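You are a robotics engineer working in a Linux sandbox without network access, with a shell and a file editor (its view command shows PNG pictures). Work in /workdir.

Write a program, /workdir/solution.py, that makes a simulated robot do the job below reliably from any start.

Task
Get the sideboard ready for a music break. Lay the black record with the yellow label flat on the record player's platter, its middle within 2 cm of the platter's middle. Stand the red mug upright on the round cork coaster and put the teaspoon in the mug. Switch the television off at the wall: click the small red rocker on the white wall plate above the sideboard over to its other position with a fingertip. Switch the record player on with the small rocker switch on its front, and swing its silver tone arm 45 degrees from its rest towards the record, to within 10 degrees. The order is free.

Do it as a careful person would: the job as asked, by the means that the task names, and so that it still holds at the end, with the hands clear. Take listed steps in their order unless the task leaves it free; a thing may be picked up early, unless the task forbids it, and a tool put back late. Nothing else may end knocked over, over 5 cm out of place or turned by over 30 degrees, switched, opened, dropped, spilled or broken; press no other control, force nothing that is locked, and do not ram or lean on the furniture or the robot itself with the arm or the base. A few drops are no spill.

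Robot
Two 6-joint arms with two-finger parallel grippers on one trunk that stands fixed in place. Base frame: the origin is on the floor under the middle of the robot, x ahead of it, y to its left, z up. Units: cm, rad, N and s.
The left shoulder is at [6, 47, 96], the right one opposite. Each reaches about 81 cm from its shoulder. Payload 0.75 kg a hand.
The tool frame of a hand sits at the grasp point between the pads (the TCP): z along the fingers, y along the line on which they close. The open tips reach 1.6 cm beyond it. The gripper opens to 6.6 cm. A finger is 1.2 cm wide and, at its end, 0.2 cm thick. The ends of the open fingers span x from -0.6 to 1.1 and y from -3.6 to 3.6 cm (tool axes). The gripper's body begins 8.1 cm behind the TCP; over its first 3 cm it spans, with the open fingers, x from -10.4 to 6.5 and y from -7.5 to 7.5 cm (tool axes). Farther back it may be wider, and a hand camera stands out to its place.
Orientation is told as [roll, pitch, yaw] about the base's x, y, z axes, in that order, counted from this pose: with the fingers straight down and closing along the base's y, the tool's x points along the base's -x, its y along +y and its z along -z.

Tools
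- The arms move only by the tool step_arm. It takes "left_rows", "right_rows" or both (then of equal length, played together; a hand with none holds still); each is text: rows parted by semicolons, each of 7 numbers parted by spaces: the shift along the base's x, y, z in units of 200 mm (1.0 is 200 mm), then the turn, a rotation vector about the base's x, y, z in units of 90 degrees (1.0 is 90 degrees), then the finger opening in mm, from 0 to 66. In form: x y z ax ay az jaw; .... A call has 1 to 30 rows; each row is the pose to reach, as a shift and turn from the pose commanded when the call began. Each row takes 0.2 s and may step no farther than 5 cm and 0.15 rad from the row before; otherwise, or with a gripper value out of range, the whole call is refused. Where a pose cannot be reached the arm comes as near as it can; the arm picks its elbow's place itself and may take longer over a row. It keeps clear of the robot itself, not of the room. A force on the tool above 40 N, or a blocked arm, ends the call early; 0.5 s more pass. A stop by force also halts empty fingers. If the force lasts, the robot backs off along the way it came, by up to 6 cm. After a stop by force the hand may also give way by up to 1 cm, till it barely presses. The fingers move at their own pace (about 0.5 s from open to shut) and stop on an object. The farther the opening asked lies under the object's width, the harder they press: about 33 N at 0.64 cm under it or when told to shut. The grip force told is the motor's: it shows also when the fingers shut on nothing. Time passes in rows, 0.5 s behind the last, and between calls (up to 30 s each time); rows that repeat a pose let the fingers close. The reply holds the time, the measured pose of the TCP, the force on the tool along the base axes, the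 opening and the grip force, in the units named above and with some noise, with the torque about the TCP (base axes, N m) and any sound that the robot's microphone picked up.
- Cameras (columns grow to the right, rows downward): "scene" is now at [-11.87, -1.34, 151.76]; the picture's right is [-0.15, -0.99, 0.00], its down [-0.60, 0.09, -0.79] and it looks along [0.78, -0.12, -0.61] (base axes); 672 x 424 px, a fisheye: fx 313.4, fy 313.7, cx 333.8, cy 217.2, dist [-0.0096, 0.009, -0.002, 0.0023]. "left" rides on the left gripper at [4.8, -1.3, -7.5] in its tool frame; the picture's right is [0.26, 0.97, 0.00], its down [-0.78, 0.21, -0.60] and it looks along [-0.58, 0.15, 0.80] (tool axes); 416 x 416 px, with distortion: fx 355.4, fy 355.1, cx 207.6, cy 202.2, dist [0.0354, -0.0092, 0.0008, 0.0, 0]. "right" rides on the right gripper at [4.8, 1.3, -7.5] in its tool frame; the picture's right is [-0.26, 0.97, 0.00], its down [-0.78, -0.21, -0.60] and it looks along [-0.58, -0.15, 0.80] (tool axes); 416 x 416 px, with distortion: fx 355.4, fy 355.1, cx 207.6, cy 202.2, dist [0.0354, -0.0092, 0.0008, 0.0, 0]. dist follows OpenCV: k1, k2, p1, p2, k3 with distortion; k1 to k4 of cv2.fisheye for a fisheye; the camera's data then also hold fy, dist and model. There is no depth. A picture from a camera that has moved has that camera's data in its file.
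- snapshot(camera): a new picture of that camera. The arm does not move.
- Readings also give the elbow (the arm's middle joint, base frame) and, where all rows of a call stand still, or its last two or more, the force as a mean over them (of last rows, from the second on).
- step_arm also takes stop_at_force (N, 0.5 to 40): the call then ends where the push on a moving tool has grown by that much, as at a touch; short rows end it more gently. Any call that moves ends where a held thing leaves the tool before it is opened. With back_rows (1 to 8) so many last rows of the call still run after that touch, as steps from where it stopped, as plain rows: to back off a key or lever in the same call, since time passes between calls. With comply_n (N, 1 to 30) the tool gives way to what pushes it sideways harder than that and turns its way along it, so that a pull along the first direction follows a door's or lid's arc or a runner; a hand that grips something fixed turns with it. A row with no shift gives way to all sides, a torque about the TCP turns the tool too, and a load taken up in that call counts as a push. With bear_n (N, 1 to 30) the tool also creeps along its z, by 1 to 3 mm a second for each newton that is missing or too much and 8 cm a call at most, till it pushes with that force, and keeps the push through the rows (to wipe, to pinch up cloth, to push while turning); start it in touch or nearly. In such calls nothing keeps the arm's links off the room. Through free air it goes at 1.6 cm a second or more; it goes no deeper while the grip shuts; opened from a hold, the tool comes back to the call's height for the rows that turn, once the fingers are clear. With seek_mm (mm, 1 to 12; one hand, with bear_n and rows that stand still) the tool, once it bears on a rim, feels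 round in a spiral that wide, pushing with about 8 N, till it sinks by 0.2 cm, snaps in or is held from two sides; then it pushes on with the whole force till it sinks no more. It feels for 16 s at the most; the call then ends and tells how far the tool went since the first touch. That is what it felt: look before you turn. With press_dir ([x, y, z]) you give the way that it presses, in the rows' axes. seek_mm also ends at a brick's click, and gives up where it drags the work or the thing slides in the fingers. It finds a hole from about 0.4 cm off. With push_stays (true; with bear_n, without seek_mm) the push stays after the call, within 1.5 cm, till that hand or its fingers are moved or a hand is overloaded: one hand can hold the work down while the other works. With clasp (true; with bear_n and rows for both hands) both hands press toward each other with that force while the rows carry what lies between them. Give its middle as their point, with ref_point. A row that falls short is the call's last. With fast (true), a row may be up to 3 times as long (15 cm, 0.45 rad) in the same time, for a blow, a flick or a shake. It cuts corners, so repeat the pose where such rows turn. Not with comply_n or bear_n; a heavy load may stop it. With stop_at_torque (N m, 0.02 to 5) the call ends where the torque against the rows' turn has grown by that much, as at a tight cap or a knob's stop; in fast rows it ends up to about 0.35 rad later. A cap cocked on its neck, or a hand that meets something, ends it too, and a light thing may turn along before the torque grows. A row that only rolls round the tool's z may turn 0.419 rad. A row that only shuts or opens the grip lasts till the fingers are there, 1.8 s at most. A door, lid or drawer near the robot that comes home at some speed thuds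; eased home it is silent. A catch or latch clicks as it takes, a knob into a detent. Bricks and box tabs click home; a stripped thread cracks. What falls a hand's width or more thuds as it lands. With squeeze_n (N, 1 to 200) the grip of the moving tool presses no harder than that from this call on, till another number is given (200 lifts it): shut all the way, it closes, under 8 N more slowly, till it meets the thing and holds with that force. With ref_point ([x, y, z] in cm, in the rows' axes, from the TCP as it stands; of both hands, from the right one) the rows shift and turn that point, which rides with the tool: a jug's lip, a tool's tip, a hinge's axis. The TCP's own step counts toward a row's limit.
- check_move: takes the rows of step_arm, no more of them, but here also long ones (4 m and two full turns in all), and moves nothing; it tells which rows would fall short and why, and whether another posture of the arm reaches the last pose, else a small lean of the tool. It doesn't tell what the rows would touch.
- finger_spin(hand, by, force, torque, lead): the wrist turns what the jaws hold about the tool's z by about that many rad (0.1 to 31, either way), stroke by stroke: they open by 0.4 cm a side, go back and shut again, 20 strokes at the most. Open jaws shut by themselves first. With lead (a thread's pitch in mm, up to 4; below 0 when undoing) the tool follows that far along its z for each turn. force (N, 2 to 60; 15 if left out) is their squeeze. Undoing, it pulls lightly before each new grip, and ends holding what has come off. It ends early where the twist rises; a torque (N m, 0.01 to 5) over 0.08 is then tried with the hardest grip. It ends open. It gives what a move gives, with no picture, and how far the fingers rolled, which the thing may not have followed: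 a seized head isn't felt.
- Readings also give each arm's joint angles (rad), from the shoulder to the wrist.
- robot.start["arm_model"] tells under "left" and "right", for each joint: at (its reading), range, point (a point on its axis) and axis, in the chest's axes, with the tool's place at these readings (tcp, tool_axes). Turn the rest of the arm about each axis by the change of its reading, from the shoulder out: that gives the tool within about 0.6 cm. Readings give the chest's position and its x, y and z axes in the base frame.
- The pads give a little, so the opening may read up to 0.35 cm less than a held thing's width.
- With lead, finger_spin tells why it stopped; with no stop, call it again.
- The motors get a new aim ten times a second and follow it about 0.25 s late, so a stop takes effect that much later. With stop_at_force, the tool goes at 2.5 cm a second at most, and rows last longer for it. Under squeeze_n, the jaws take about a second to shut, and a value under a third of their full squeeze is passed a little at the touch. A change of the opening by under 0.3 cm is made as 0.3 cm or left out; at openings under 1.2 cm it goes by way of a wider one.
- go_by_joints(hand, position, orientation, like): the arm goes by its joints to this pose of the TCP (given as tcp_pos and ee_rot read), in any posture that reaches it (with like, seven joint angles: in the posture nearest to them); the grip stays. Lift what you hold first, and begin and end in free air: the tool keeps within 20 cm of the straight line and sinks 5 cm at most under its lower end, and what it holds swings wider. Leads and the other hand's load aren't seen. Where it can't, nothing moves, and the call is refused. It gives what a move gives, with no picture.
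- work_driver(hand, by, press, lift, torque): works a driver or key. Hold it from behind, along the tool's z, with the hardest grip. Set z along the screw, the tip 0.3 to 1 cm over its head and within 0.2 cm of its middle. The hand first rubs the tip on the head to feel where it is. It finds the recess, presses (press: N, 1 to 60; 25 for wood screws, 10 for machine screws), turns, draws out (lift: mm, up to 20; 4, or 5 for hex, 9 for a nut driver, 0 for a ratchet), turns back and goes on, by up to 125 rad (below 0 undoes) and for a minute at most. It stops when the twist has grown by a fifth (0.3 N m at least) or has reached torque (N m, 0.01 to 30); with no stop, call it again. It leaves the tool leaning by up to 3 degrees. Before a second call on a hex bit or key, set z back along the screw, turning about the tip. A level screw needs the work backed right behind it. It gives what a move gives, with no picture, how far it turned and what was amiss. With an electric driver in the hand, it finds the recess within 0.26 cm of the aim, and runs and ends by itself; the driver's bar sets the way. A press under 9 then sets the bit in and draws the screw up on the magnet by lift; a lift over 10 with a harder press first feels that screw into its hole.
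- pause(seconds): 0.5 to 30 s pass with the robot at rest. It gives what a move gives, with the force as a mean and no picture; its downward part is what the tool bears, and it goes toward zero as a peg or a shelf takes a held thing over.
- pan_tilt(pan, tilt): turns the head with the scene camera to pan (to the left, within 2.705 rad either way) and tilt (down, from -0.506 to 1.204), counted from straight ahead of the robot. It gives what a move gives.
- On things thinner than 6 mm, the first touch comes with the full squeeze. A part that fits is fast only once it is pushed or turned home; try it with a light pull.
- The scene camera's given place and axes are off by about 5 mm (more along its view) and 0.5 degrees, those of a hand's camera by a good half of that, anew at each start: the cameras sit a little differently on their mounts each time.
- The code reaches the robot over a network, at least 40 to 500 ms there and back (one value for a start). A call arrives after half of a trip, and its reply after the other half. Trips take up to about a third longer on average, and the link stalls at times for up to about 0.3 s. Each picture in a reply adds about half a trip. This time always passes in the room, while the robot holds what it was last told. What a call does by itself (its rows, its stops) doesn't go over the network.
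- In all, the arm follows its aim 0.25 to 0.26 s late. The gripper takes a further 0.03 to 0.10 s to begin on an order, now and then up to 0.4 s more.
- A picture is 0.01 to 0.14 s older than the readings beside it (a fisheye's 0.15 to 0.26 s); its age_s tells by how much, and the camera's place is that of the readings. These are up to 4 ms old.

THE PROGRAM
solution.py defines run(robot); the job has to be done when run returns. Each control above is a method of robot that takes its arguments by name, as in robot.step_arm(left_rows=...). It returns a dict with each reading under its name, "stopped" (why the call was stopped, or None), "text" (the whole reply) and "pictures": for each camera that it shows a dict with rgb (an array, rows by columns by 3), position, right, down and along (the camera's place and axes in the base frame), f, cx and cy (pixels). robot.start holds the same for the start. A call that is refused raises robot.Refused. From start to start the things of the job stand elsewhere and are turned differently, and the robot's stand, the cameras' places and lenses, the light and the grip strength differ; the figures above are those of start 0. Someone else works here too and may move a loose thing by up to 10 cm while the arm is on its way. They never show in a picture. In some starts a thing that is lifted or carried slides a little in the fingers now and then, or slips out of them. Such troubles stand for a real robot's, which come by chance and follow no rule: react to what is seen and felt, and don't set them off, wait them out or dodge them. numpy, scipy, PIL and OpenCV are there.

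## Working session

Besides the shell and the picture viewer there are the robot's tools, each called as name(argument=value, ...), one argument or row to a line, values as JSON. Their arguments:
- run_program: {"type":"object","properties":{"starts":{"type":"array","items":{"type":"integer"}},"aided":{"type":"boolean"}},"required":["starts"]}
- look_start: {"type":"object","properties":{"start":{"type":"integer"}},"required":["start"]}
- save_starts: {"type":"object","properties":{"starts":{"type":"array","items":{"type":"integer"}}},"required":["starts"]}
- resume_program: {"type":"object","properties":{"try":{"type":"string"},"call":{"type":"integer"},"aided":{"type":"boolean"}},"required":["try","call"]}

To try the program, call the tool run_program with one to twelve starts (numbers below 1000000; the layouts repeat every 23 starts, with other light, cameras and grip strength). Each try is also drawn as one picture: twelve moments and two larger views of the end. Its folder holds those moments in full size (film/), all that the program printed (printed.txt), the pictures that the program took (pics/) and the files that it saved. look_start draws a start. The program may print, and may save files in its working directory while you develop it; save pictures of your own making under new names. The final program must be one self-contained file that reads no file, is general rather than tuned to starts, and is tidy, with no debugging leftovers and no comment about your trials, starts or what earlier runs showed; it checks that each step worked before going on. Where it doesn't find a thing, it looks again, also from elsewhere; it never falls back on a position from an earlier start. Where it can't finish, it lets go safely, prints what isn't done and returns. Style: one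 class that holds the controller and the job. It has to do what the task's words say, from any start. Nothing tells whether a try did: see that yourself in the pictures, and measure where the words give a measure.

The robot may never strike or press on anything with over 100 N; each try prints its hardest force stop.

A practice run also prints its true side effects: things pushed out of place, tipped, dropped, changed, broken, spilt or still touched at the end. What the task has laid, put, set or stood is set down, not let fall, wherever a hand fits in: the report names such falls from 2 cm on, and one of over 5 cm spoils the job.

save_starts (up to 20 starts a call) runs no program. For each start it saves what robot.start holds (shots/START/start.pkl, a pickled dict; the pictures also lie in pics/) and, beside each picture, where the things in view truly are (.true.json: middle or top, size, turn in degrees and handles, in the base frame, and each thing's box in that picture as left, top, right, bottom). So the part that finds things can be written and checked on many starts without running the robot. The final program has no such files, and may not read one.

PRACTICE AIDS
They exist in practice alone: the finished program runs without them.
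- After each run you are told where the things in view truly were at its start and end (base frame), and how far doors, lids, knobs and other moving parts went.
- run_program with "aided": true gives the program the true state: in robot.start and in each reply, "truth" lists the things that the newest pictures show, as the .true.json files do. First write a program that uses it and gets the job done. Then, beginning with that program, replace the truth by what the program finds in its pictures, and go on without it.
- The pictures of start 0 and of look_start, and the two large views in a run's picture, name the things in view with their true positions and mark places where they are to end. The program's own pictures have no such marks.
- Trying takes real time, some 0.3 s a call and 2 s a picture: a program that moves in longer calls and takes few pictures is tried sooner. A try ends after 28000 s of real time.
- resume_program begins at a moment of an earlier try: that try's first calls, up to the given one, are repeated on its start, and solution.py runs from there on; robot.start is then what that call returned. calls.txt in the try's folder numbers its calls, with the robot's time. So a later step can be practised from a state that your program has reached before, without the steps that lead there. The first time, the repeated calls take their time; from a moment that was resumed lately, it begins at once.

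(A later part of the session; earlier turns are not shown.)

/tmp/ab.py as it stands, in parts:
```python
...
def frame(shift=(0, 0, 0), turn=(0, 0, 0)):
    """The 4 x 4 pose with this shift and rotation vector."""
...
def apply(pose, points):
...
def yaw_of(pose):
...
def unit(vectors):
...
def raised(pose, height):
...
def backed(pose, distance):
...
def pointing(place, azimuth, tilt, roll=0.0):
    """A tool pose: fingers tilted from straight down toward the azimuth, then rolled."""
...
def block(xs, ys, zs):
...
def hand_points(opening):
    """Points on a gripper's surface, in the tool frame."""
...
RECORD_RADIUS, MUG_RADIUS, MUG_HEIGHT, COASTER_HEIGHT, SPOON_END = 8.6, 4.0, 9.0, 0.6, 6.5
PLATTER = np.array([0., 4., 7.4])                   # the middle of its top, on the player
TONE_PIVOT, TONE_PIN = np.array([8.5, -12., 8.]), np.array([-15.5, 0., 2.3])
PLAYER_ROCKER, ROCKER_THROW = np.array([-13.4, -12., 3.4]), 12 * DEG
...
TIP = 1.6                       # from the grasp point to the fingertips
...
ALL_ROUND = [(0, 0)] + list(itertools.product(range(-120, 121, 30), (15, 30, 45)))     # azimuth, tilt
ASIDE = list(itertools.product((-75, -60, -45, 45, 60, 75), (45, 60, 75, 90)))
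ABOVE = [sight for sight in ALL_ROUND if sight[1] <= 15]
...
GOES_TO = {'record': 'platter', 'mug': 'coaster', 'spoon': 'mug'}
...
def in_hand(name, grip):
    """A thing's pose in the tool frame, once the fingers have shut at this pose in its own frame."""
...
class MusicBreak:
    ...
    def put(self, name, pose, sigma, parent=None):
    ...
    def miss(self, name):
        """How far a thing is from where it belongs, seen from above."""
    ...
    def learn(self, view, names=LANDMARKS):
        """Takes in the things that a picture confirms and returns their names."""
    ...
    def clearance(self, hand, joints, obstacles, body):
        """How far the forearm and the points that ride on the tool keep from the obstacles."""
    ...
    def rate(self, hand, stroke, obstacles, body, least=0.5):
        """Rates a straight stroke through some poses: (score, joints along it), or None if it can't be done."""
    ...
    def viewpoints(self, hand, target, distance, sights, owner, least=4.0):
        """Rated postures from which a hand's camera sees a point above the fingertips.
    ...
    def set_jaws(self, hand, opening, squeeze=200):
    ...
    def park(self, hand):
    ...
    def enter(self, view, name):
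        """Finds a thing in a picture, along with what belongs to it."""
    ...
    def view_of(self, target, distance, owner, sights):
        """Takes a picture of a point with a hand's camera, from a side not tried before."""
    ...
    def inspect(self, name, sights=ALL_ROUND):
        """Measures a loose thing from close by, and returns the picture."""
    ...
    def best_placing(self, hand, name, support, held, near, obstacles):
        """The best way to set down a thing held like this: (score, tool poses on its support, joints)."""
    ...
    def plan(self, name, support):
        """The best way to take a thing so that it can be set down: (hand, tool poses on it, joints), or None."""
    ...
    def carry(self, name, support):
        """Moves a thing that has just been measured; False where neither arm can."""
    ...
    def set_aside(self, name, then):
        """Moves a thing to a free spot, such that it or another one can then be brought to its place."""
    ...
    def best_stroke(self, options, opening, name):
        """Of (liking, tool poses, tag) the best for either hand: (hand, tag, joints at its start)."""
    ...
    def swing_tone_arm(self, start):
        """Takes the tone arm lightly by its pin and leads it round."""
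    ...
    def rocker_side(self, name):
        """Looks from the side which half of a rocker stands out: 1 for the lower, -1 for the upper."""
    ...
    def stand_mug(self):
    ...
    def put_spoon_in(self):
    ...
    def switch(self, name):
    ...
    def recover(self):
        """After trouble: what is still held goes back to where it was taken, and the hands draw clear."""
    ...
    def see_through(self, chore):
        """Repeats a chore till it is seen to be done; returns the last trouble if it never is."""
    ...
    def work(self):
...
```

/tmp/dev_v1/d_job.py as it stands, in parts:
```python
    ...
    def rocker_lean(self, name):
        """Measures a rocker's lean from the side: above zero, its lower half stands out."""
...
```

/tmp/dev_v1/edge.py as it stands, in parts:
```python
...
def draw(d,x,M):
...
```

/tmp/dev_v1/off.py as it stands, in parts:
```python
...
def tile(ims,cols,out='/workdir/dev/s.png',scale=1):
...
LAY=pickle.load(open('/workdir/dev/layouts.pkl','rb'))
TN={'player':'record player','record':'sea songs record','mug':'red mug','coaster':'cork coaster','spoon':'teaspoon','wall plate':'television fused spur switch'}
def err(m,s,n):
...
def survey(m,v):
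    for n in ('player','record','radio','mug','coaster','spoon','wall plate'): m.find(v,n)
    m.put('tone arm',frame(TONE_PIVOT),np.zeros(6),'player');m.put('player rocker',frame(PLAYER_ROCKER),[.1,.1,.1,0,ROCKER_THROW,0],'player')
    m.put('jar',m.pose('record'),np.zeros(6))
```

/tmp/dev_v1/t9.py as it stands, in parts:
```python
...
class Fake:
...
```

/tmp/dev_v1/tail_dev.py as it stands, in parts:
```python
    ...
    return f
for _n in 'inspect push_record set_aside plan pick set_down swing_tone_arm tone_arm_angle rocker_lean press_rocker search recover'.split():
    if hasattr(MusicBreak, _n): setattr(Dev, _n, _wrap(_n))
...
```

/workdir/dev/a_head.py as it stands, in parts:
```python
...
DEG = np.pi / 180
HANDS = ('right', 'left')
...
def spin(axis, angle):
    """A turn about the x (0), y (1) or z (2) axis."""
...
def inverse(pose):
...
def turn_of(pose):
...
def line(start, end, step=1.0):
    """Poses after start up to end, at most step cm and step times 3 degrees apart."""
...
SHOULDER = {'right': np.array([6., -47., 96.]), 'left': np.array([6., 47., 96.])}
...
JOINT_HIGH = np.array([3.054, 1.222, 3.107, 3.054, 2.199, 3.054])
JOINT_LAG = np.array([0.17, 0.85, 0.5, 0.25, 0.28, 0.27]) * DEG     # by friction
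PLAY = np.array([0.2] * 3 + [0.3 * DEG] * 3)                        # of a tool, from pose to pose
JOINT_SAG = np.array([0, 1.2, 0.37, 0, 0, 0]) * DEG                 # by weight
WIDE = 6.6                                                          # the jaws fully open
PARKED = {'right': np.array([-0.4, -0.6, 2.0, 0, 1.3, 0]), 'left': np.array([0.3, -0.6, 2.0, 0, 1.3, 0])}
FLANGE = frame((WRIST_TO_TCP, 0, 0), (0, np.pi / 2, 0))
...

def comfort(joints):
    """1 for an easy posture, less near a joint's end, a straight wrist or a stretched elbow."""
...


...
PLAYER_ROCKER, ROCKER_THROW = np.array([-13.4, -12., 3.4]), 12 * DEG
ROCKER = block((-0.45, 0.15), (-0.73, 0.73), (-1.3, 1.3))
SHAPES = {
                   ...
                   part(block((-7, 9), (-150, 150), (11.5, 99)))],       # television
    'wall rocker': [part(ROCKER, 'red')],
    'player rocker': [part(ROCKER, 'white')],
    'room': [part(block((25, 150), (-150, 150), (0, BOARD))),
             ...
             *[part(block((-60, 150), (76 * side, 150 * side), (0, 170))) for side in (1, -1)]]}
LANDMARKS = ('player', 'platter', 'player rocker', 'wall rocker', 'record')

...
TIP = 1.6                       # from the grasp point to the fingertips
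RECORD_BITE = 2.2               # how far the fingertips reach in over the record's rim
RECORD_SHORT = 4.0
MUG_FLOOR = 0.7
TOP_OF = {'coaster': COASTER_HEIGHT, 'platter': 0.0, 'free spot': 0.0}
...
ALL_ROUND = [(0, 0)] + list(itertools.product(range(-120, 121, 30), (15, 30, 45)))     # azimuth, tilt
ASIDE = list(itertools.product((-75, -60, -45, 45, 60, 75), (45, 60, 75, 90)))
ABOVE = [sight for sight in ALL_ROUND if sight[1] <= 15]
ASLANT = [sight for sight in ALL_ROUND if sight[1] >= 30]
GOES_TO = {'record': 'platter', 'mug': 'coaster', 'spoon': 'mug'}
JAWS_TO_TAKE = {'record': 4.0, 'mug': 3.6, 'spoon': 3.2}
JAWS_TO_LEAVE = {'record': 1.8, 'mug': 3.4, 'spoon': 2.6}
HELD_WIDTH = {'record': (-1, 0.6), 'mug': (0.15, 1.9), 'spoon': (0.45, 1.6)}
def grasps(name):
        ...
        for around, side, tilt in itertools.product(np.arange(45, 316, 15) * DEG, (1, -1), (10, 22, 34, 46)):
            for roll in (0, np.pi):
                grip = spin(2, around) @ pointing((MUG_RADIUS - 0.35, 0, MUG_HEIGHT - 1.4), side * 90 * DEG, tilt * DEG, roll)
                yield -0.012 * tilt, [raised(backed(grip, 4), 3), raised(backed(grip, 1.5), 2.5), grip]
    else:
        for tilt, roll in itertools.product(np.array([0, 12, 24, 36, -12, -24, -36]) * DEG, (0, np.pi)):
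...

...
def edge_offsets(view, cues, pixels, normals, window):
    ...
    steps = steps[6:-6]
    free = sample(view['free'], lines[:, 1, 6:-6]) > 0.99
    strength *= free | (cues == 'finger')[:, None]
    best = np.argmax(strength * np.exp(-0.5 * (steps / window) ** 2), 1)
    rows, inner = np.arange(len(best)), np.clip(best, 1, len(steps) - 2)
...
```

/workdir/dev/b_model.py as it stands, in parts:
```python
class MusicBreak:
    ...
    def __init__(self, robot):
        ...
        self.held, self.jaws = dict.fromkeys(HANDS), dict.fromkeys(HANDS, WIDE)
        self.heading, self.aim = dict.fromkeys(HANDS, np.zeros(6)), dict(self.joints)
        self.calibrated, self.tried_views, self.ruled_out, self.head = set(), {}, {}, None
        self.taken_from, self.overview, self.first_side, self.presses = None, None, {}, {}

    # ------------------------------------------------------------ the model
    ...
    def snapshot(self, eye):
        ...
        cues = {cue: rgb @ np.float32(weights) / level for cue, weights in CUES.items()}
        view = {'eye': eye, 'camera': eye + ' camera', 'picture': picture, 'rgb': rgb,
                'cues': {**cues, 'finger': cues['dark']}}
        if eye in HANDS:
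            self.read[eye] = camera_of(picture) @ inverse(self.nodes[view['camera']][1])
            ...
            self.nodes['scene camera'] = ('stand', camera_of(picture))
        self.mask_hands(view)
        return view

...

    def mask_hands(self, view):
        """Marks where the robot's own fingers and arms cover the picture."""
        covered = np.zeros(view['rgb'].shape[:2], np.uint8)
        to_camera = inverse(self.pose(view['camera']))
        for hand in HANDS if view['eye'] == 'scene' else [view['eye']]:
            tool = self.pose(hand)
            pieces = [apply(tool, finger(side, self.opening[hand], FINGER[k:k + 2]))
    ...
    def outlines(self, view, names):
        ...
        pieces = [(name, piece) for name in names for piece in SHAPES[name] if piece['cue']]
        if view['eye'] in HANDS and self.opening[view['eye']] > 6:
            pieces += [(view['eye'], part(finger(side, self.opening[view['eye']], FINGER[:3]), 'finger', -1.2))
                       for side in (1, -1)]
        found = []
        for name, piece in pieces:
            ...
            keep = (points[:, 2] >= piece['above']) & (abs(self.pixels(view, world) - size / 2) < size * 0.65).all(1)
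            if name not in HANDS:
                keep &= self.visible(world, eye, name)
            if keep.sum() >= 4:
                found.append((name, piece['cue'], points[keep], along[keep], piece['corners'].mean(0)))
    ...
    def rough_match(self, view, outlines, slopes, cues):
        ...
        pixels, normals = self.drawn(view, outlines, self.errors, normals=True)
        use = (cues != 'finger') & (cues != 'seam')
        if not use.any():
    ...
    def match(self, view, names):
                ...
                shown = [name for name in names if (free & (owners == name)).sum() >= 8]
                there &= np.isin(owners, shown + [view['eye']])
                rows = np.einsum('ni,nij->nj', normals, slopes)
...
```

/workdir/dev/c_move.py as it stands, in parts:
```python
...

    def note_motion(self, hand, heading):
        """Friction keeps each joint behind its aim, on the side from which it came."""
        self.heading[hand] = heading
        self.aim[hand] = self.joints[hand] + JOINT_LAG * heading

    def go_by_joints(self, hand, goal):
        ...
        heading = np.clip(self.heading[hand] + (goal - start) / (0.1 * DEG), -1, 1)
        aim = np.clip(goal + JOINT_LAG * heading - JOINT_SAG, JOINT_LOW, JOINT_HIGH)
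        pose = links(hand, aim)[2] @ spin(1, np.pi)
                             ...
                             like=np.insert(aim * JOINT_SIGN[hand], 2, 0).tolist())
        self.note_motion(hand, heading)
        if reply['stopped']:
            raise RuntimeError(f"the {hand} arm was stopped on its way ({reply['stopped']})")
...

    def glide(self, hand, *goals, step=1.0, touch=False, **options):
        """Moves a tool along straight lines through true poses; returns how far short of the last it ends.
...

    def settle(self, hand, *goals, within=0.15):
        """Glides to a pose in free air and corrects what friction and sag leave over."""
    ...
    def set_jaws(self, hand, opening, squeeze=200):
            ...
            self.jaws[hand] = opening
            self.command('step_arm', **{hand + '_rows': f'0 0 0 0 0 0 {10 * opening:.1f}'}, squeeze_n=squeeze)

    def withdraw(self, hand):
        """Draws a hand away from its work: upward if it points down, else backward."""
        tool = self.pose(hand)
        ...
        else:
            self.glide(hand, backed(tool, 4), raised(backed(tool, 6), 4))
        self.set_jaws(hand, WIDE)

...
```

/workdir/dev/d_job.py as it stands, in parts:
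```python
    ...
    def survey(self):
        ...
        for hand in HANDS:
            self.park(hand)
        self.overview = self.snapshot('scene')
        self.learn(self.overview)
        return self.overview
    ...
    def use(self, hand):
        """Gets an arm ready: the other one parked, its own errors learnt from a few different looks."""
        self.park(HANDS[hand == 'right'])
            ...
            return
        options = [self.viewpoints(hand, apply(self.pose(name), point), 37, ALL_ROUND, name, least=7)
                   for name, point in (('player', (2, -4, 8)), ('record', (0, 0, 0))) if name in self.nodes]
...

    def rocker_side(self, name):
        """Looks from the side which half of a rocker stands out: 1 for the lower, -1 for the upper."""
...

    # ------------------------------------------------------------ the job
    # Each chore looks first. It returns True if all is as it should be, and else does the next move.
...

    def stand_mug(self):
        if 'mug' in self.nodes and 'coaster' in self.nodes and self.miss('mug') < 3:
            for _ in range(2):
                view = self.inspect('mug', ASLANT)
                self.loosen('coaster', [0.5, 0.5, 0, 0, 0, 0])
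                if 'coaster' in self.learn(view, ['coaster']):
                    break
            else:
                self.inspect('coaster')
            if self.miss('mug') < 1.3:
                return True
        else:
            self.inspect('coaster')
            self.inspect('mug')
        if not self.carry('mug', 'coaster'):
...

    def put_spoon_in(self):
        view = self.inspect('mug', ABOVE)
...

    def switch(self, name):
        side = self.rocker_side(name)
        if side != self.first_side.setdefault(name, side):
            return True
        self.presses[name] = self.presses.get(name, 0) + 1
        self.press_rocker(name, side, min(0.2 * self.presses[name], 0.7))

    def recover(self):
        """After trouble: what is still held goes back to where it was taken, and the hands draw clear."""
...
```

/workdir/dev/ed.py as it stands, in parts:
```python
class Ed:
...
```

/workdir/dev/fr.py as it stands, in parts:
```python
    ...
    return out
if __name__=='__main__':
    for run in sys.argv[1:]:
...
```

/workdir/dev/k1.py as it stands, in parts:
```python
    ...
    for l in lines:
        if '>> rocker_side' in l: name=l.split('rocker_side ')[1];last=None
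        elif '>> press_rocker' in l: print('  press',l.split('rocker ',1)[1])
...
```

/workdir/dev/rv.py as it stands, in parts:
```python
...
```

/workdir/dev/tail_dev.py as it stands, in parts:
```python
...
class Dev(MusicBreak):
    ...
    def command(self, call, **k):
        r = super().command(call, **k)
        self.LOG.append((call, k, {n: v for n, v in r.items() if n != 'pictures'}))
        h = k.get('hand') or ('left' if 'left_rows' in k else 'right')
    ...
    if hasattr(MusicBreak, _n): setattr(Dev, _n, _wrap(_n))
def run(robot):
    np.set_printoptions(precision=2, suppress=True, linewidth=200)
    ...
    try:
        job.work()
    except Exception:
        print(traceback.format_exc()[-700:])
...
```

View /workdir/dev/s.png

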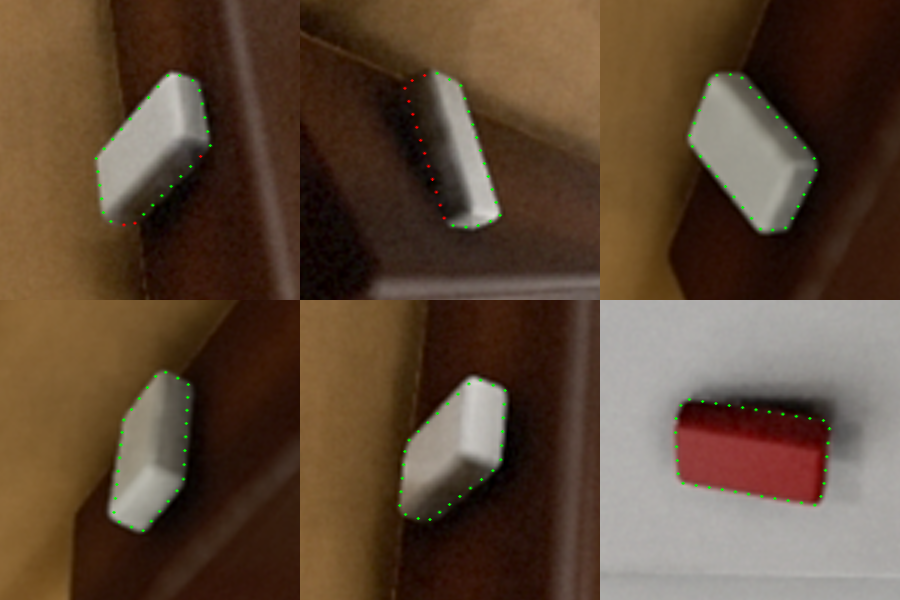

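```bash
cd /workdir/dev; export OMP_NUM_THREADS=1 OPENBLAS_NUM_THREADS=1; mkdir -p old; cp a_head.py b_model.py c_move.py d_job.py old/
cat > e1.py <<'E'
from ed import *
# friction
A('''JOINT_LAG = np.array([0.17, 0.85, 0.5, 0.25, 0.28, 0.27]) * DEG     # by friction
PLAY = np.array([0.2] * 3 + [0.3 * DEG] * 3)                        # of a tool, from pose to pose
JOINT_SAG = np.array([0, 1.2, 0.37, 0, 0, 0]) * DEG                 # by weight
WIDE = 6.6                                                          # the jaws fully open
''','''PLAY = np.array([0.2] * 3 + [0.3 * DEG] * 3)        # of a tool, from pose to pose
WIDE = 6.6                                          # the jaws fully open
''')
A('''def comfort(joints):''','''def lag(hand, joints, heading):
    """How far weight and friction keep the joints from their aim; heading is the way each last moved, -1 to 1."""
    elbow, wrist, tool = ((link[:3, 3] - SHOULDER[hand]) @ spin(2, joints[0])[:3, 0] for link in links(hand, joints))
    levers = np.array([0, (wrist + tool) / 2, (wrist + tool) / 2 - elbow, 0, 0, 0]) / 100
    forward = (-0.18, -0.42, -0.35, -0.2, -0.2, -0.22) + levers * (0, 1.3, 0.7, 0, 0, 0)
    backward = (0.17, 0.1, 0.42, 0.22, 0.3, 0.25) + levers * (0, 5.1, 1.3, 0, 0, 0)
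    return (forward + backward + heading * (forward - backward)) / 2 * DEG


def comfort(joints):''')
B('''        self.heading, self.aim = dict.fromkeys(HANDS, np.zeros(6)), dict(self.joints)
        self.calibrated, self.tried_views, self.ruled_out, self.head = set(), {}, {}, None
        self.taken_from, self.overview, self.first_side, self.presses = None, None, {}, {}
''','''        self.aim = dict(self.joints)            # the joint angles last commanded
        self.heading, self.extra_lag = dict.fromkeys(HANDS, np.zeros(6)), dict.fromkeys(HANDS, np.zeros(6))
        self.calibrated, self.tried_views, self.ruled_out = set(), {}, {}
        self.taken_from, self.overview, self.first_side = None, None, {}
''')
C('''    def note_motion(self, hand, heading):
        """Friction keeps each joint behind its aim, on the side from which it came."""
        self.heading[hand] = heading
        self.aim[hand] = self.joints[hand] + JOINT_LAG * heading
''','''    def note_motion(self, hand, aim, heading, free):
        """Keeps a move's aim, which a stop sets to where the arm is. In free air the rest of the lag is learnt."""
        stopped = self.reply['stopped']
        self.aim[hand], self.heading[hand] = self.joints[hand] if stopped else aim, heading
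        if free and not stopped:
            self.extra_lag[hand] = np.clip(self.joints[hand] - aim - lag(hand, aim, heading), -DEG, DEG)
''')
C('''aim = np.clip(goal + JOINT_LAG * heading - JOINT_SAG, JOINT_LOW, JOINT_HIGH)''','''aim = np.clip(goal - lag(hand, goal, heading), JOINT_LOW, JOINT_HIGH)''')
C('''        self.note_motion(hand, heading)
        if reply['stopped']:''','''        self.note_motion(hand, aim, heading, free=True)
        if reply['stopped']:''')
s=C.s;a=s.index('    def glide(');b=s.index('    def settle(')
C(s[a:b],'''    def glide(self, hand, *goals, step=1.0, touch=False):
        """Moves a tool along straight lines through true poses; returns how far short of the last it ends.

        With touch it may end against something.
        """
        poses = [self.pose(hand)]
        for goal in goals:
            poses += line(poses[-1], goal, step)
        joints, heading, aims = self.joints[hand], self.heading[hand], [links(hand, self.aim[hand])[2]]
        for pose in poses[1:]:
            wanted = self.joints_for(hand, pose, joints)
            if wanted is None or abs(wanted - joints).max() > 0.8:
                raise RuntimeError(f'the {hand} arm cannot follow its line')
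            joints, heading = wanted, np.clip(heading + (wanted - joints) / (0.1 * DEG), -1, 1)
            aim = joints - lag(hand, joints, heading) - self.extra_lag[hand]
            aims += line(aims[-1], links(hand, aim)[2], 2.5)
        for first in range(0, len(aims) - 1, 30):
            rows = [[*(pose[:3, 3] - aims[first][:3, 3]) / 20, *turn_of(pose @ inverse(aims[first])) / (90 * DEG)]
                    for pose in aims[first + 1:first + 31]]
            if self.step(hand, rows)['stopped']:
                break
        self.note_motion(hand, aim, heading, free=not touch)
        if self.reply['stopped']:
            raise RuntimeError(f"the {hand} arm was stopped ({self.reply['stopped']})")
        return np.linalg.norm(self.place(hand) - goals[-1][:3, 3])

    def bear(self, hand, direction, force):
        """Lets a tool creep along a direction till it pushes with this force."""
        self.step(hand, np.zeros((15, 6)), bear_n=force, press_dir=list(direction))
        self.aim[hand] = self.joints[hand]

''')
C('''    def note_motion(''','''    def step(self, hand, rows, **options):
        text = '; '.join(' '.join(f'{value:.5f}' for value in (*row, 10 * self.jaws[hand])) for row in rows)
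        return self.command('step_arm', **{hand + '_rows': text}, **options)

    def note_motion(''')
C('''self.command('step_arm', **{hand + '_rows': f'0 0 0 0 0 0 {10 * opening:.1f}'}, squeeze_n=squeeze)''','''self.step(hand, np.zeros((1, 6)), squeeze_n=squeeze)''')
# fingers
A('''    strength *= free | (cues == 'finger')[:, None]
''','''    strength *= free
''')
A("""    free = sample(view['free'], lines[:, 1, 6:-6]) > 0.99
    strength *= free
""","""    strength *= sample(view['free'], lines[:, 1, 6:-6]) > 0.99
""")
A('''    'wall rocker': [part(ROCKER, 'red')],
''','''    'wall rocker': [part(ROCKER, 'red')],
''')
A('''LANDMARKS = (''','''SHAPES.update(dict.fromkeys(HANDS, [part(finger(side, WIDE, FINGER[:3]), 'dark', -1.2) for side in (1, -1)]))
LANDMARKS = (''')
B('''        view = {'eye': eye, 'camera': eye + ' camera', 'picture': picture, 'rgb': rgb,
                'cues': {**cues, 'finger': cues['dark']}}
''','''        view = {'eye': eye, 'camera': eye + ' camera', 'picture': picture, 'rgb': rgb, 'cues': cues}
''')
B('''    def mask_hands(self, view):
        """Marks where the robot's own fingers and arms cover the picture."""''','''    def mask_hands(self, view, without=()):
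        """Marks where the robot's own fingers and arms cover the picture."""''')
B('''        for hand in HANDS if view['eye'] == 'scene' else [view['eye']]:
''','''        for hand in set(HANDS if view['eye'] == 'scene' else [view['eye']]).difference(without):
''')
B('''        if view['eye'] in HANDS and self.opening[view['eye']] > 6:
            pieces += [(view['eye'], part(finger(side, self.opening[view['eye']], FINGER[:3]), 'finger', -1.2))
                       for side in (1, -1)]
''','')
B('''            if name not in HANDS:
                keep &= self.visible(world, eye, name)
''','''            keep &= self.visible(world, eye, name)
''')
B('''        self.mask_hands(view)
        outlines, errors''','''        self.mask_hands(view, names)
        outlines, errors''')
B("use = (cues != 'finger') & (cues != 'seam')","use = cues != 'seam'")
B("there &= np.isin(owners, shown + [view['eye']])","there &= np.isin(owners, shown)")
E
python e1.py
cat > k3.py <<'E'
from rv import *
ims=[]
for s in range(0,24):
    st=pickle.load(open(f'../shots/{s}/start.pkl','rb'));rb=Fake(st);m=MusicBreak(rb);o=''
    for h in HANDS:
        rb.pic=st['pictures'][h];v=m.snapshot(h);e,sp,sh=m.match(v,[h]);o+=' | %.2f z%2.0f %s'%(sh.get(h,0),v['fit'][-1],e[m.slots[h+' camera']][:3]);ims.append(draw(v)[200:400])
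    print(s,o)
tile(ims[:24],4,scale=.7)
E
python k3.py
```

```text
0  | 0.65 z 2 [-0.08  0.27 -0.12] | 0.73 z 5 [-0.06  0.39 -0.17]
1  | 0.76 z 6 [0.1  0.35 0.48] | 0.68 z 6 [-0.13  0.09  0.64]
2  | 0.93 z 9 [-0.02  0.71 -0.34] | 0.67 z 6 [-0.32  0.4   0.42]
3  | 0.90 z 2 [-0.14  0.   -0.21] | 0.87 z 3 [0.18 0.11 0.36]
4  | 0.89 z 4 [ 0.01 -0.05  0.32] | 0.73 z 6 [-0.15  0.14  0.61]
5  | 0.79 z 4 [ 0.06  0.26 -0.31] | 0.79 z 2 [ 0.03  0.02 -0.3 ]
6  | 0.86 z 4 [0.01 0.23 0.37] | 0.94 z 2 [ 0.11 -0.13  0.11]
7  | 0.87 z 3 [-0.1   0.31  0.24] | 0.87 z 4 [-0.02  0.45 -0.16]
8  | 0.85 z 6 [0.02 0.11 0.61] | 0.87 z 5 [-0.15  0.29  0.39]
9  | 0.86 z 3 [ 0.15  0.14 -0.13] | 0.80 z 4 [-0.02  0.41  0.29]
10  | 0.84 z 4 [-0.07  0.41  0.24] | 0.66 z 3 [-0.3   0.26  0.14]
11  | 0.91 z 7 [-0.15  0.59 -0.27] | 0.82 z 4 [-0.09  0.49  0.11]
12  | 0.68 z 2 [ 0.05  0.18 -0.14] | 0.82 z 3 [ 0.23  0.31 -0.34]
13  | 0.80 z 9 [0.11 0.64 0.44] | 0.79 z 5 [-0.22  0.29 -0.19]
14  | 0.85 z 4 [-0.03  0.35 -0.31] | 0.77 z 4 [ 0.07  0.37 -0.33]
15  | 0.93 z 7 [-0.11  0.69 -0.06] | 0.76 z 6 [-0.37  0.46 -0.11]
16  | 0.90 z 4 [-0.01  0.31 -0.18] | 0.76 z 2 [ 0.07 -0.15 -0.04]
17  | 0.75 z 7 [0.05 0.3  0.69] | 0.82 z 8 [-0.06  0.21  0.78]
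18  | 0.83 z 1 [-0.04  0.17  0.05] | 0.87 z 3 [-0.23  0.26  0.02]
19  | 0.72 z 6 [-0.3   0.46  0.4 ] | 0.74 z 4 [0.23 0.12 0.4 ]
20  | 0.96 z 4 [-0.2   0.36 -0.33] | 0.89 z 2 [ 0.1  -0.02  0.14]
21  | 0.84 z 4 [-0.08  0.07  0.47] | 0.78 z11 [-0.37  0.18  0.68]
22  | 0.91 z 4 [-0.13  0.19  0.48] | 0.92 z 3 [-0.23  0.11 -0.13]
23  | 0.69 z 3 [0.28 0.3  0.09] | 0.80 z 3 [0.01 0.1  0.28]
```

View /workdir/dev/s.png

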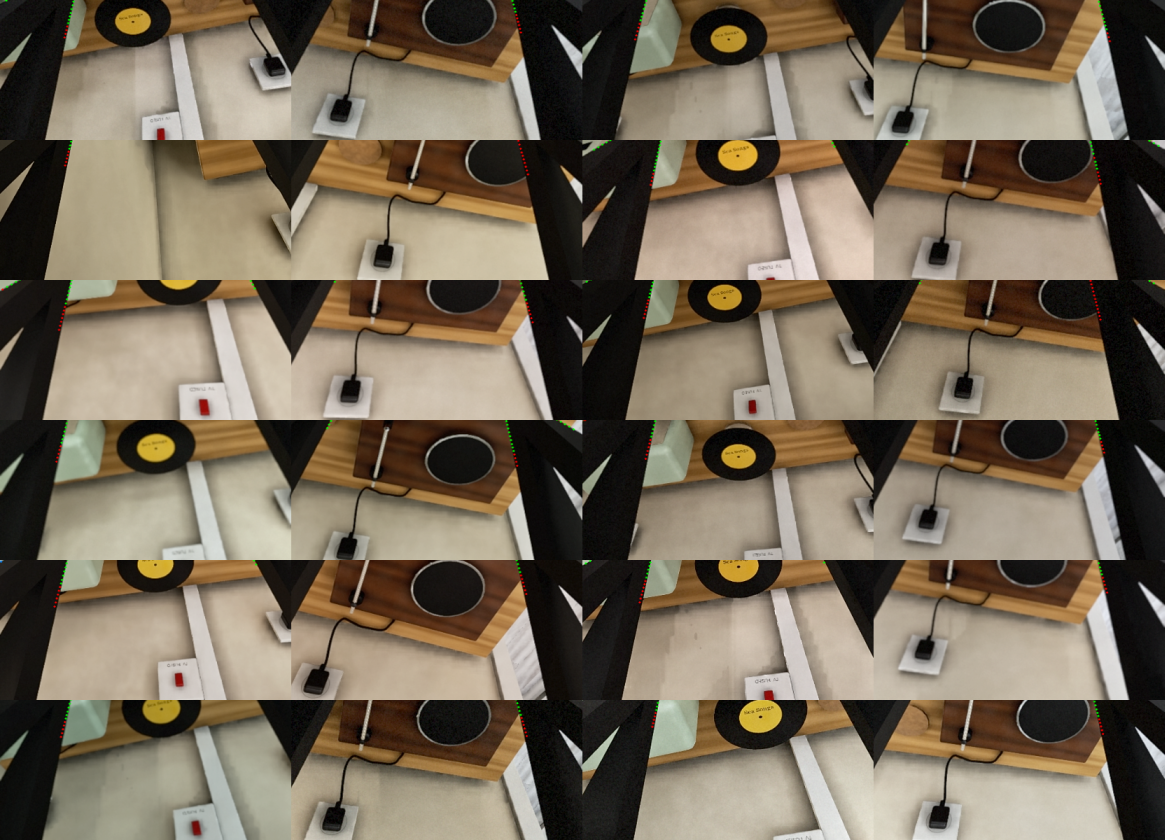

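```bash
cd /workdir/dev; export OMP_NUM_THREADS=1 OPENBLAS_NUM_THREADS=1
cat > k3.py <<'E'
from rv import *
ims=[]
for s in (2,11,15):
    st=pickle.load(open(f'../shots/{s}/start.pkl','rb'));rb=Fake(st);m=MusicBreak(rb);o=''
    for h in HANDS:
        rb.pic=st['pictures'][h];v=m.snapshot(h);e,sp,sh=m.match(v,[h]);ims.append(draw(v,1.5)[90:420])
tile(ims,2)
E
python k3.py
```

```text
(no output)
```

View /workdir/dev/s.png

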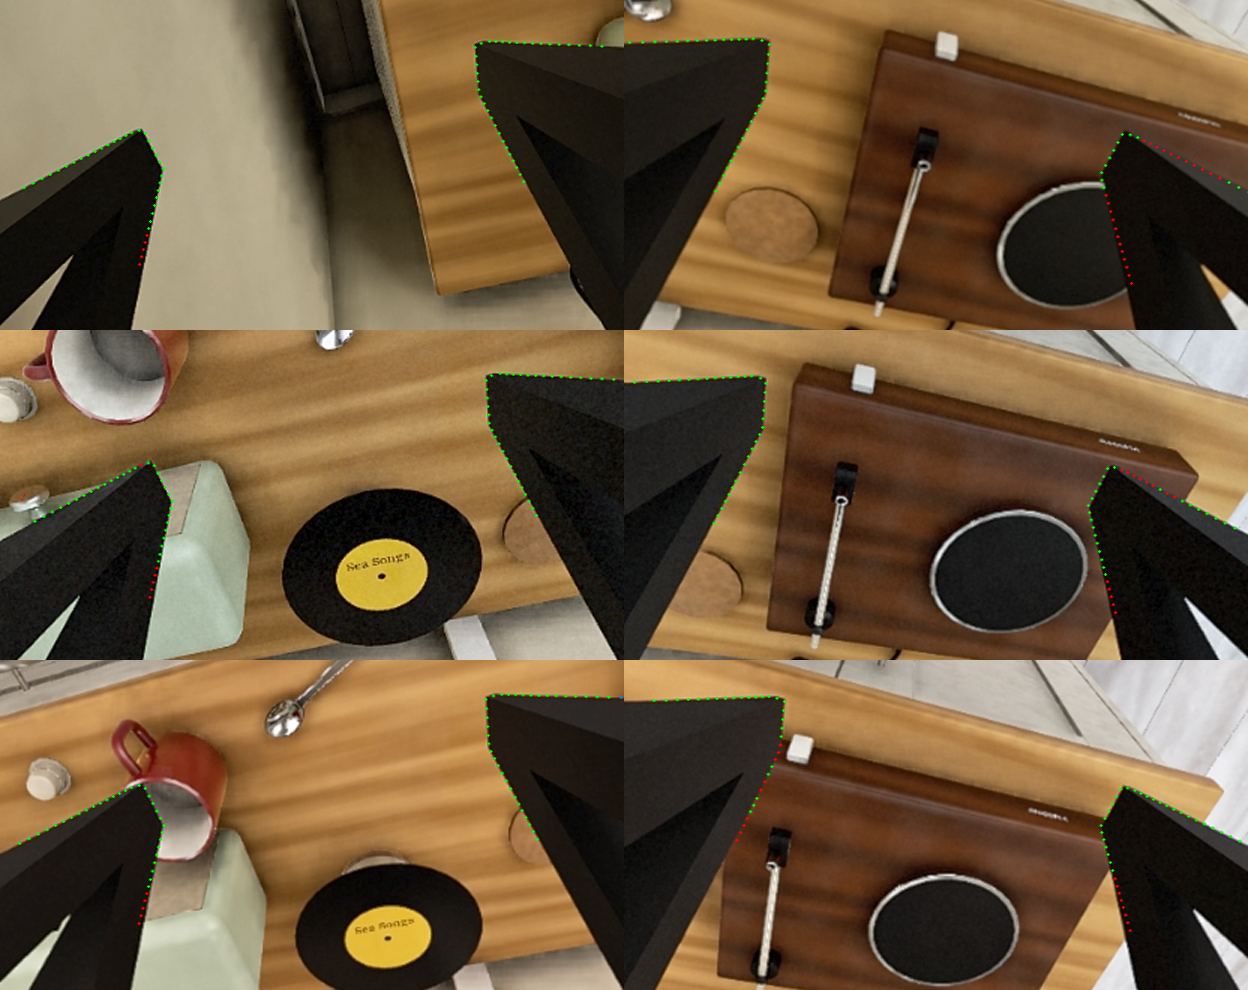

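```bash
cd /workdir/dev; export OMP_NUM_THREADS=1 OPENBLAS_NUM_THREADS=1
grep -h -B3 "view.*'coaster'" ../runs/009_start[016]/trace.txt ../runs/008_start3/trace.txt | grep -A1 "turn.*red" | grep "'coaster'" | head -20
cat > k4.py <<'E'
from rv import *
ims=[]
for run in ('009_start6','009_start1','009_start0','008_start3'):
  L=load(run);lines=open(f'/workdir/runs/{run}/trace.txt').read().split('\n')
  ks=[int(l.split()[2]) for p,l in zip(lines,lines[1:]) if 'turn' in p and 'red' in p and "'coaster'" in l and ' right ' in l][:2]
  for k in ks:
    v=L['views'][k];w={'picture':v['picture'],'fit':v['fits'][-1]['fit']};im=draw(w,2);c=(w['fit'][0].mean(0)*2).astype(int)
    ims.append(np.pad(im,((170,170),(170,170),(0,0)))[c[1]:c[1]+340,c[0]:c[0]+340]);print(run,k)
tile(ims,3)
E
python k4.py
```

```text
[129] view 21 right {'coaster': 0.6} z2 1 ok
[359] view 60 right {'coaster': 0.44} z2 4 NONE
[361] view 61 right {'coaster': 0.44} z2 2 NONE
[122] view 23 right {'coaster': 0.31} z2 1 NONE
[125] view 24 right {'coaster': 0.41} z2 1 NONE
009_start6 23
009_start6 24
009_start1 60
009_start1 61
009_start0 21
```

View /workdir/dev/s.png

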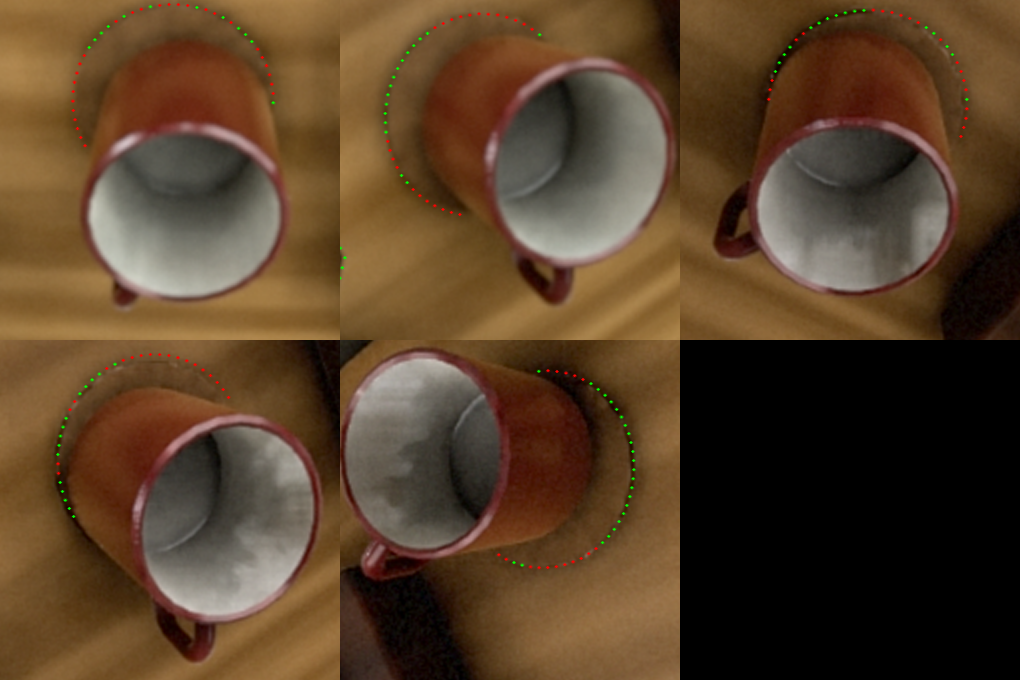

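```bash
cd /workdir/dev; export OMP_NUM_THREADS=1 OPENBLAS_NUM_THREADS=1
cat > e2.py <<'E'
from ed import *
A('''RECORD_BITE = 2.2               # how far the fingertips reach in over the record's rim
RECORD_SHORT = 4.0
''','''RECORD_BITE = 2.0               # how far the fingertips reach in over the record's rim
RECORD_SHORT = 0.8              # how far short of the platter's middle it is laid
''')
A("JAWS_TO_LEAVE = {'record': 1.8,","JAWS_TO_LEAVE = {'record': 3.0,")
A("ASIDE = list(itertools.product((-75, -60, -45, 45, 60, 75), (45, 60, 75, 90)))","ASIDE = list(itertools.product((-55, -45, 45, 55), (45, 60, 75, 90)))")
A('''            for roll in (0, np.pi):
                grip = spin(2, around) @ pointing((MUG_RADIUS - 0.35, 0, MUG_HEIGHT - 1.4), side * 90 * DEG, tilt * DEG, roll)
                yield -0.012 * tilt, [raised(backed(grip, 4), 3), raised(backed(grip, 1.5), 2.5), grip]
''','''            depth = 3.0 - 0.024 * tilt
            for roll in (0, np.pi):
                wall = pointing((MUG_RADIUS - 0.35, 0, MUG_HEIGHT - depth / 2), side * 90 * DEG, tilt * DEG, roll)
                grip = spin(2, around) @ backed(wall, TIP - 0.4 * depth / np.cos(tilt * DEG))
                yield -(tilt / 40) ** 2, [raised(backed(grip, 4), 3), raised(backed(grip, 1), depth), grip]
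''')
C('''        """Draws a hand away from its work: upward if it points down, else backward."""''','''        """Draws a hand away from its work: upward if it points down, else level and backward at first."""''')
C('''            self.glide(hand, backed(tool, 4), raised(backed(tool, 6), 4))
''','''            back = frame(-4 * unit(tool[:3, 2] * (1, 1, 0))) @ raised(tool, 0.2)
            self.glide(hand, back, raised(backed(back, 2), 4))
''')
D('''        options = [self.viewpoints(hand, apply(self.pose(name), point), 37''','''        self.park(hand)
        self.learn(self.snapshot(hand), [hand])
        options = [self.viewpoints(hand, apply(self.pose(name), point), 37''')
D('''"""Gets an arm ready: the other one parked, its own errors learnt from a few different looks."""''','''"""Gets an arm ready: the other one parked, its own errors learnt from its fingers and a few landmarks."""''')
s=D.s;a=s.index('    def rocker_side(');b=s.index('    # ------------------------------------------------------------ the job')
D(s[a:b],'''    def rocker_lean(self, name):
        """Measures from the side how a rocker leans: above zero where its lower half stands out."""
        view = self.view_of(self.place(name), 20, name, ASIDE)
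        parent, seat = self.nodes[name]

        def fit(lean):
            self.put(name, frame(seat[:3, 3]) @ spin(1, lean), [0.1] * 3 + [0, 6 * DEG, 0], parent)
            errors, _, shares = self.match(view, [name])
            change = errors[self.slots[name]][4]
            return shares.get(name, 0) - abs(change), lean + change

        quality, lean = max(fit(side * ROCKER_THROW) for side in (1, 0, -1))
        fit(lean)
        if quality < 0.7 or not self.learn(view, [name]):
            raise RuntimeError(f'cannot make out how the {name} stands')
        return lean

    def press_rocker(self, name, side):
        """Presses the lower (1) or upper (-1) end of a rocker home with the shut fingertips."""
        def stroke(azimuth, tilt, roll):
            seat = frame(self.place(name)) @ spin(2, yaw_of(self.pose(name)))
            tool = pointing((0, 0, 0), azimuth * DEG, tilt * DEG, roll * DEG)
            tips = apply(tool, np.vstack([finger(jaw, 0, FINGER[:1]) for jaw in (1, -1)]))
            leading = np.average(tips, 0, np.exp(8 * tips[:, 0]))
            end = apply(spin(1, side * ROCKER_THROW), (ROCKER[:, 0].min(), 0, -side * 0.9 * ROCKER[:, 2].max()))
            touching = seat @ frame(end - leading) @ tool
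            near = frame(-1.8 * seat[:3, 0]) @ touching
            return [raised(backed(near, 2), 2), near, touching]

        ways = itertools.product(range(-45, 46, 15), range(35, 76, 8), (0, 90, 180, -90))
        hand, way = self.best_stroke([(-0.015 * np.hypot(way[0], way[1] - 75), stroke(*way), way) for way in ways], 0, name)
        away, near, touching = stroke(*way)
        self.set_jaws(hand, 0)
        self.settle(hand, near)
        try:
            self.glide(hand, touching, step=0.3, touch=True)
            self.bear(hand, unit(touching[:3, 3] - near[:3, 3]), ROCKER_FORCE)
        finally:
            self.glide(hand, near, away)
            self.set_jaws(hand, WIDE)

''')
A("ROCKER = block(","ROCKER_FORCE = 10\nROCKER = block(")
s=D.s;a=s.index('    def stand_mug(');b=s.index('    def put_spoon_in(')
D(s[a:b],'''    def stand_mug(self):
        if 'mug' in self.nodes and 'coaster' in self.nodes and self.miss('mug') < 3:
            view, last_seen = self.inspect('mug', ABOVE), self.pose('coaster')
            if not self.enter(view, 'coaster'):         # it shows nowhere, so the mug hides it
                self.put('coaster', last_seen, [0.3, 0.3, 0, 0, 0, 0])
            if self.miss('mug') < 1.3:
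                return True
        else:
            self.inspect('coaster')
            self.inspect('mug')
        if not self.carry('mug', 'coaster'):
            self.set_aside('mug', then='mug')

''')
A("ASLANT = [sight for sight in ALL_ROUND if sight[1] >= 30]\n","")
s=D.s;a=s.index('    def switch(');b=s.index('    def recover(')
D(s[a:b],'''    def switch(self, name):
        lean = self.rocker_lean(name)
        side = self.first_side.setdefault(name, np.sign(lean))
        if side * lean < -0.6 * ROCKER_THROW:
            return True
        self.press_rocker(name, side)

''')
C("press_dir=list(direction)","press_dir=direction.tolist()")
T("rocker_side","rocker_lean")
T("""        self.LOG.append((call, k,""","""        if 'bear_n' in k: self.say(r['text'][:200].replace('\\n', ' / '))
        self.LOG.append((call, k,""")
T("""        job.work()
""","""        if ONLY:
            job.see_through(job.find_things)
            for c in ONLY: print(c, job.see_through((lambda: job.switch(c)) if 'rocker' in c else getattr(job, c)))
        else: job.work()
""")
T("def run(robot):","ONLY = []\ndef run(robot):")
E
python e2.py
cat > o4.py <<'E'
from off import *
st=pickle.load(open('../shots/0/start.pkl','rb'))
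def world(s):
    m=MusicBreak(Fake(st));T=LAY[s];o=np.array(T['sea songs record']['centre'])-[60,-31,78.1];Z=np.zeros(6)
    m.put('player',frame(o+[52.4,12,69]),Z);m.put('tone arm',frame(TONE_PIVOT),Z,'player');m.put('player rocker',frame(PLAYER_ROCKER),Z,'player');m.put('platter',frame(PLATTER),Z,'player')
    m.put('wall plate',frame(o+[75.5,-29.3,96.8]),Z);m.put('wall rocker',np.eye(4),Z,'wall plate');m.put('radio',frame(o+[54.4,-56,69]),Z)
    for n in('record','jar'): m.put(n,frame(o+[60,-31,78]),Z)
    t=T['red mug'];m.put('mug',frame([*t['centre'][:2],69])@spin(2,t['yaw']*DEG)@frame((-1.65,0,0)),Z)
    m.put('coaster',frame([*T['cork coaster']['centre'][:2],69]),Z);t=T['teaspoon'];m.put('spoon',frame([*t['centre'][:2],69])@spin(2,(t['yaw']+90)*DEG),Z)
    m.calibrated={'right'};return m
def desc(p): z=p[:3,2];return f"az{np.degrees(np.arctan2(z[1],z[0])):.0f} t{np.degrees(np.arccos(-z[2])):.0f}"
def do(m,n,sup=None):
    sup=sup or GOES_TO[n];p=m.plan(n,sup)
    if p is None: return None
    h,stk,q=p;held=in_hand(n,stk[-1]);g=m.pose(n)@stk[-1];b=m.best_placing(h,n,sup,held,q,m.obstacles([n]));e=m.pose(sup)@b[1][-1]
    m.put(n,m.pose('platter') if n=='record' else e@held,np.zeros(6));return f"{n[:3]} {h[0]} {desc(g)}>{desc(e)} {b[0]:.1f}"
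class Stop(Exception): pass
def strokes(m):
    out=[]
    def bs(options,opening,name):
        obstacles,body,rated=m.obstacles([name]),hand_points(opening),[]
        for (liking,stroke,tag),hand in itertools.product(options,HANDS):
            e=m.rate(hand,stroke,obstacles,body[body[:,2]<-1])
            if e and m.clearance(hand,e[1][0],obstacles,hand_points(WIDE))>1: rated.append((round(float(e[0]+liking+.3*(hand in m.calibrated)),1),hand[0],tag))
        out.append(f'{name[:4]} {len(rated)} {max(rated,default=None)}');raise Stop
    m.best_stroke=bs
    for f in (lambda:m.press_rocker('wall rocker',-1),lambda:m.swing_tone_arm(0),lambda:m.press_rocker('player rocker',1)):
        try: f()
        except Stop: pass
    return out
def one(s):
    m=world(s);o=[do(m,'record'),do(m,'mug'),do(m,'spoon')]
    return s,*o,*(strokes(m) if s in (0,1,2,6,17) else ())
if __name__=='__main__':
    from multiprocessing import Pool
    for r in Pool(2).map(one,map(int,sys.argv[1:]) if sys.argv[1:] else range(23)): print(*r,sep=' | ')
E
time python o4.py
```

```text
0 | rec r az-30 t83>az30 t58 0.8 | mug r az-130 t34>az-0 t34 2.8 | spo r az-12 t0>az0 t72 2.1 | wall 12 (1.8, 'r', (0, 75, 0)) | tone 40 (2.1, 'l', (-30, 15, 0)) | play 28 (0.8, 'r', (30, 35, 90))
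1 | rec r az-50 t78>az25 t58 0.9 | mug r az22 t10>az60 t10 2.9 | spo r az15 t12>az60 t60 3.0 | wall 11 (1.8, 'r', (-15, 75, 180)) | tone 21 (1.7, 'l', (-45, 30, 0)) | play 85 (1.7, 'r', (0, 35, 0))
2 | rec l az-40 t78>az-10 t64 1.0 | None | spo r az113 t12>az-56 t60 3.0 | wall 3 (1.4, 'r', (15, 75, 180)) | tone 68 (2.1, 'l', (-15, 15, 0)) | play 24 (0.8, 'l', (30, 35, 90))
3 | rec r az-30 t83>az30 t58 0.8 | mug r az128 t10>az150 t10 3.0 | spo r az38 t0>az-15 t72 2.2
4 | rec r az-30 t83>az30 t58 0.8 | mug r az-112 t10>az-90 t10 3.0 | spo r az-23 t12>az75 t60 3.0
5 | rec r az-30 t87>az30 t58 0.8 | mug r az-1 t10>az45 t10 3.1 | spo r az-8 t0>az90 t72 2.2
6 | None | mug r az17 t10>az60 t10 3.0 | spo r az93 t12>az-15 t60 3.0 | wall 10 (1.2, 'r', (0, 75, 90)) | tone 26 (1.9, 'l', (-15, 30, 0)) | play 86 (1.7, 'r', (0, 35, 0))
7 | None | mug r az61 t22>az60 t22 2.7 | None
8 | rec r az-30 t83>az30 t58 0.8 | mug r az-29 t10>az30 t10 3.1 | spo r az-1 t0>az75 t72 2.2
9 | rec r az-40 t78>az30 t58 0.7 | mug r az-4 t10>az60 t10 3.0 | spo r az154 t0>az30 t72 2.2
10 | rec r az-30 t83>az30 t58 0.8 | mug r az-70 t22>az-0 t22 2.7 | spo r az-91 t12>az75 t60 2.9
11 | rec r az-30 t83>az30 t58 0.8 | mug r az-109 t34>az0 t34 2.8 | spo r az-56 t12>az60 t60 2.8
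12 | rec r az-30 t83>az30 t58 0.8 | mug r az-15 t10>az30 t10 3.1 | spo r az172 t0>az15 t72 2.3
13 | rec r az-30 t83>az30 t58 0.8 | mug r az-37 t22>az-0 t22 2.8 | spo r az-152 t0>az30 t84 2.2
14 | rec r az-30 t83>az30 t58 0.8 | mug r az84 t10>az75 t10 2.7 | spo r az-84 t0>az45 t72 2.1
15 | None | mug r az44 t34>az60 t34 2.9 | spo r az-61 t24>az60 t48 3.2
16 | rec r az-30 t83>az30 t58 0.8 | mug r az-143 t10>az-75 t10 3.0 | spo r az103 t12>az-30 t60 3.0
17 | None | mug r az-57 t34>az30 t34 2.4 | spo r az-38 t12>az-0 t60 2.8 | wall 11 (1.9, 'r', (0, 75, 180)) | tone 49 (2.1, 'l', (-15, 15, 0)) | play 32 (1.0, 'r', (30, 35, 90))
18 | rec r az-30 t83>az30 t58 0.8 | mug r az-44 t22>az45 t22 2.6 | spo r az51 t0>az-15 t72 2.2
19 | rec r az-30 t83>az30 t58 0.8 | mug r az-46 t22>az30 t22 3.0 | spo r az104 t12>az-15 t60 3.0
20 | None | mug r az-31 t10>az45 t10 3.0 | None
21 | None | None | spo r az-47 t12>az-107 t60 3.0
22 | None | mug r az-22 t10>az60 t10 3.0 | None
real	0m55.206s
user	1m41.969s
sys	0m0.753s
```

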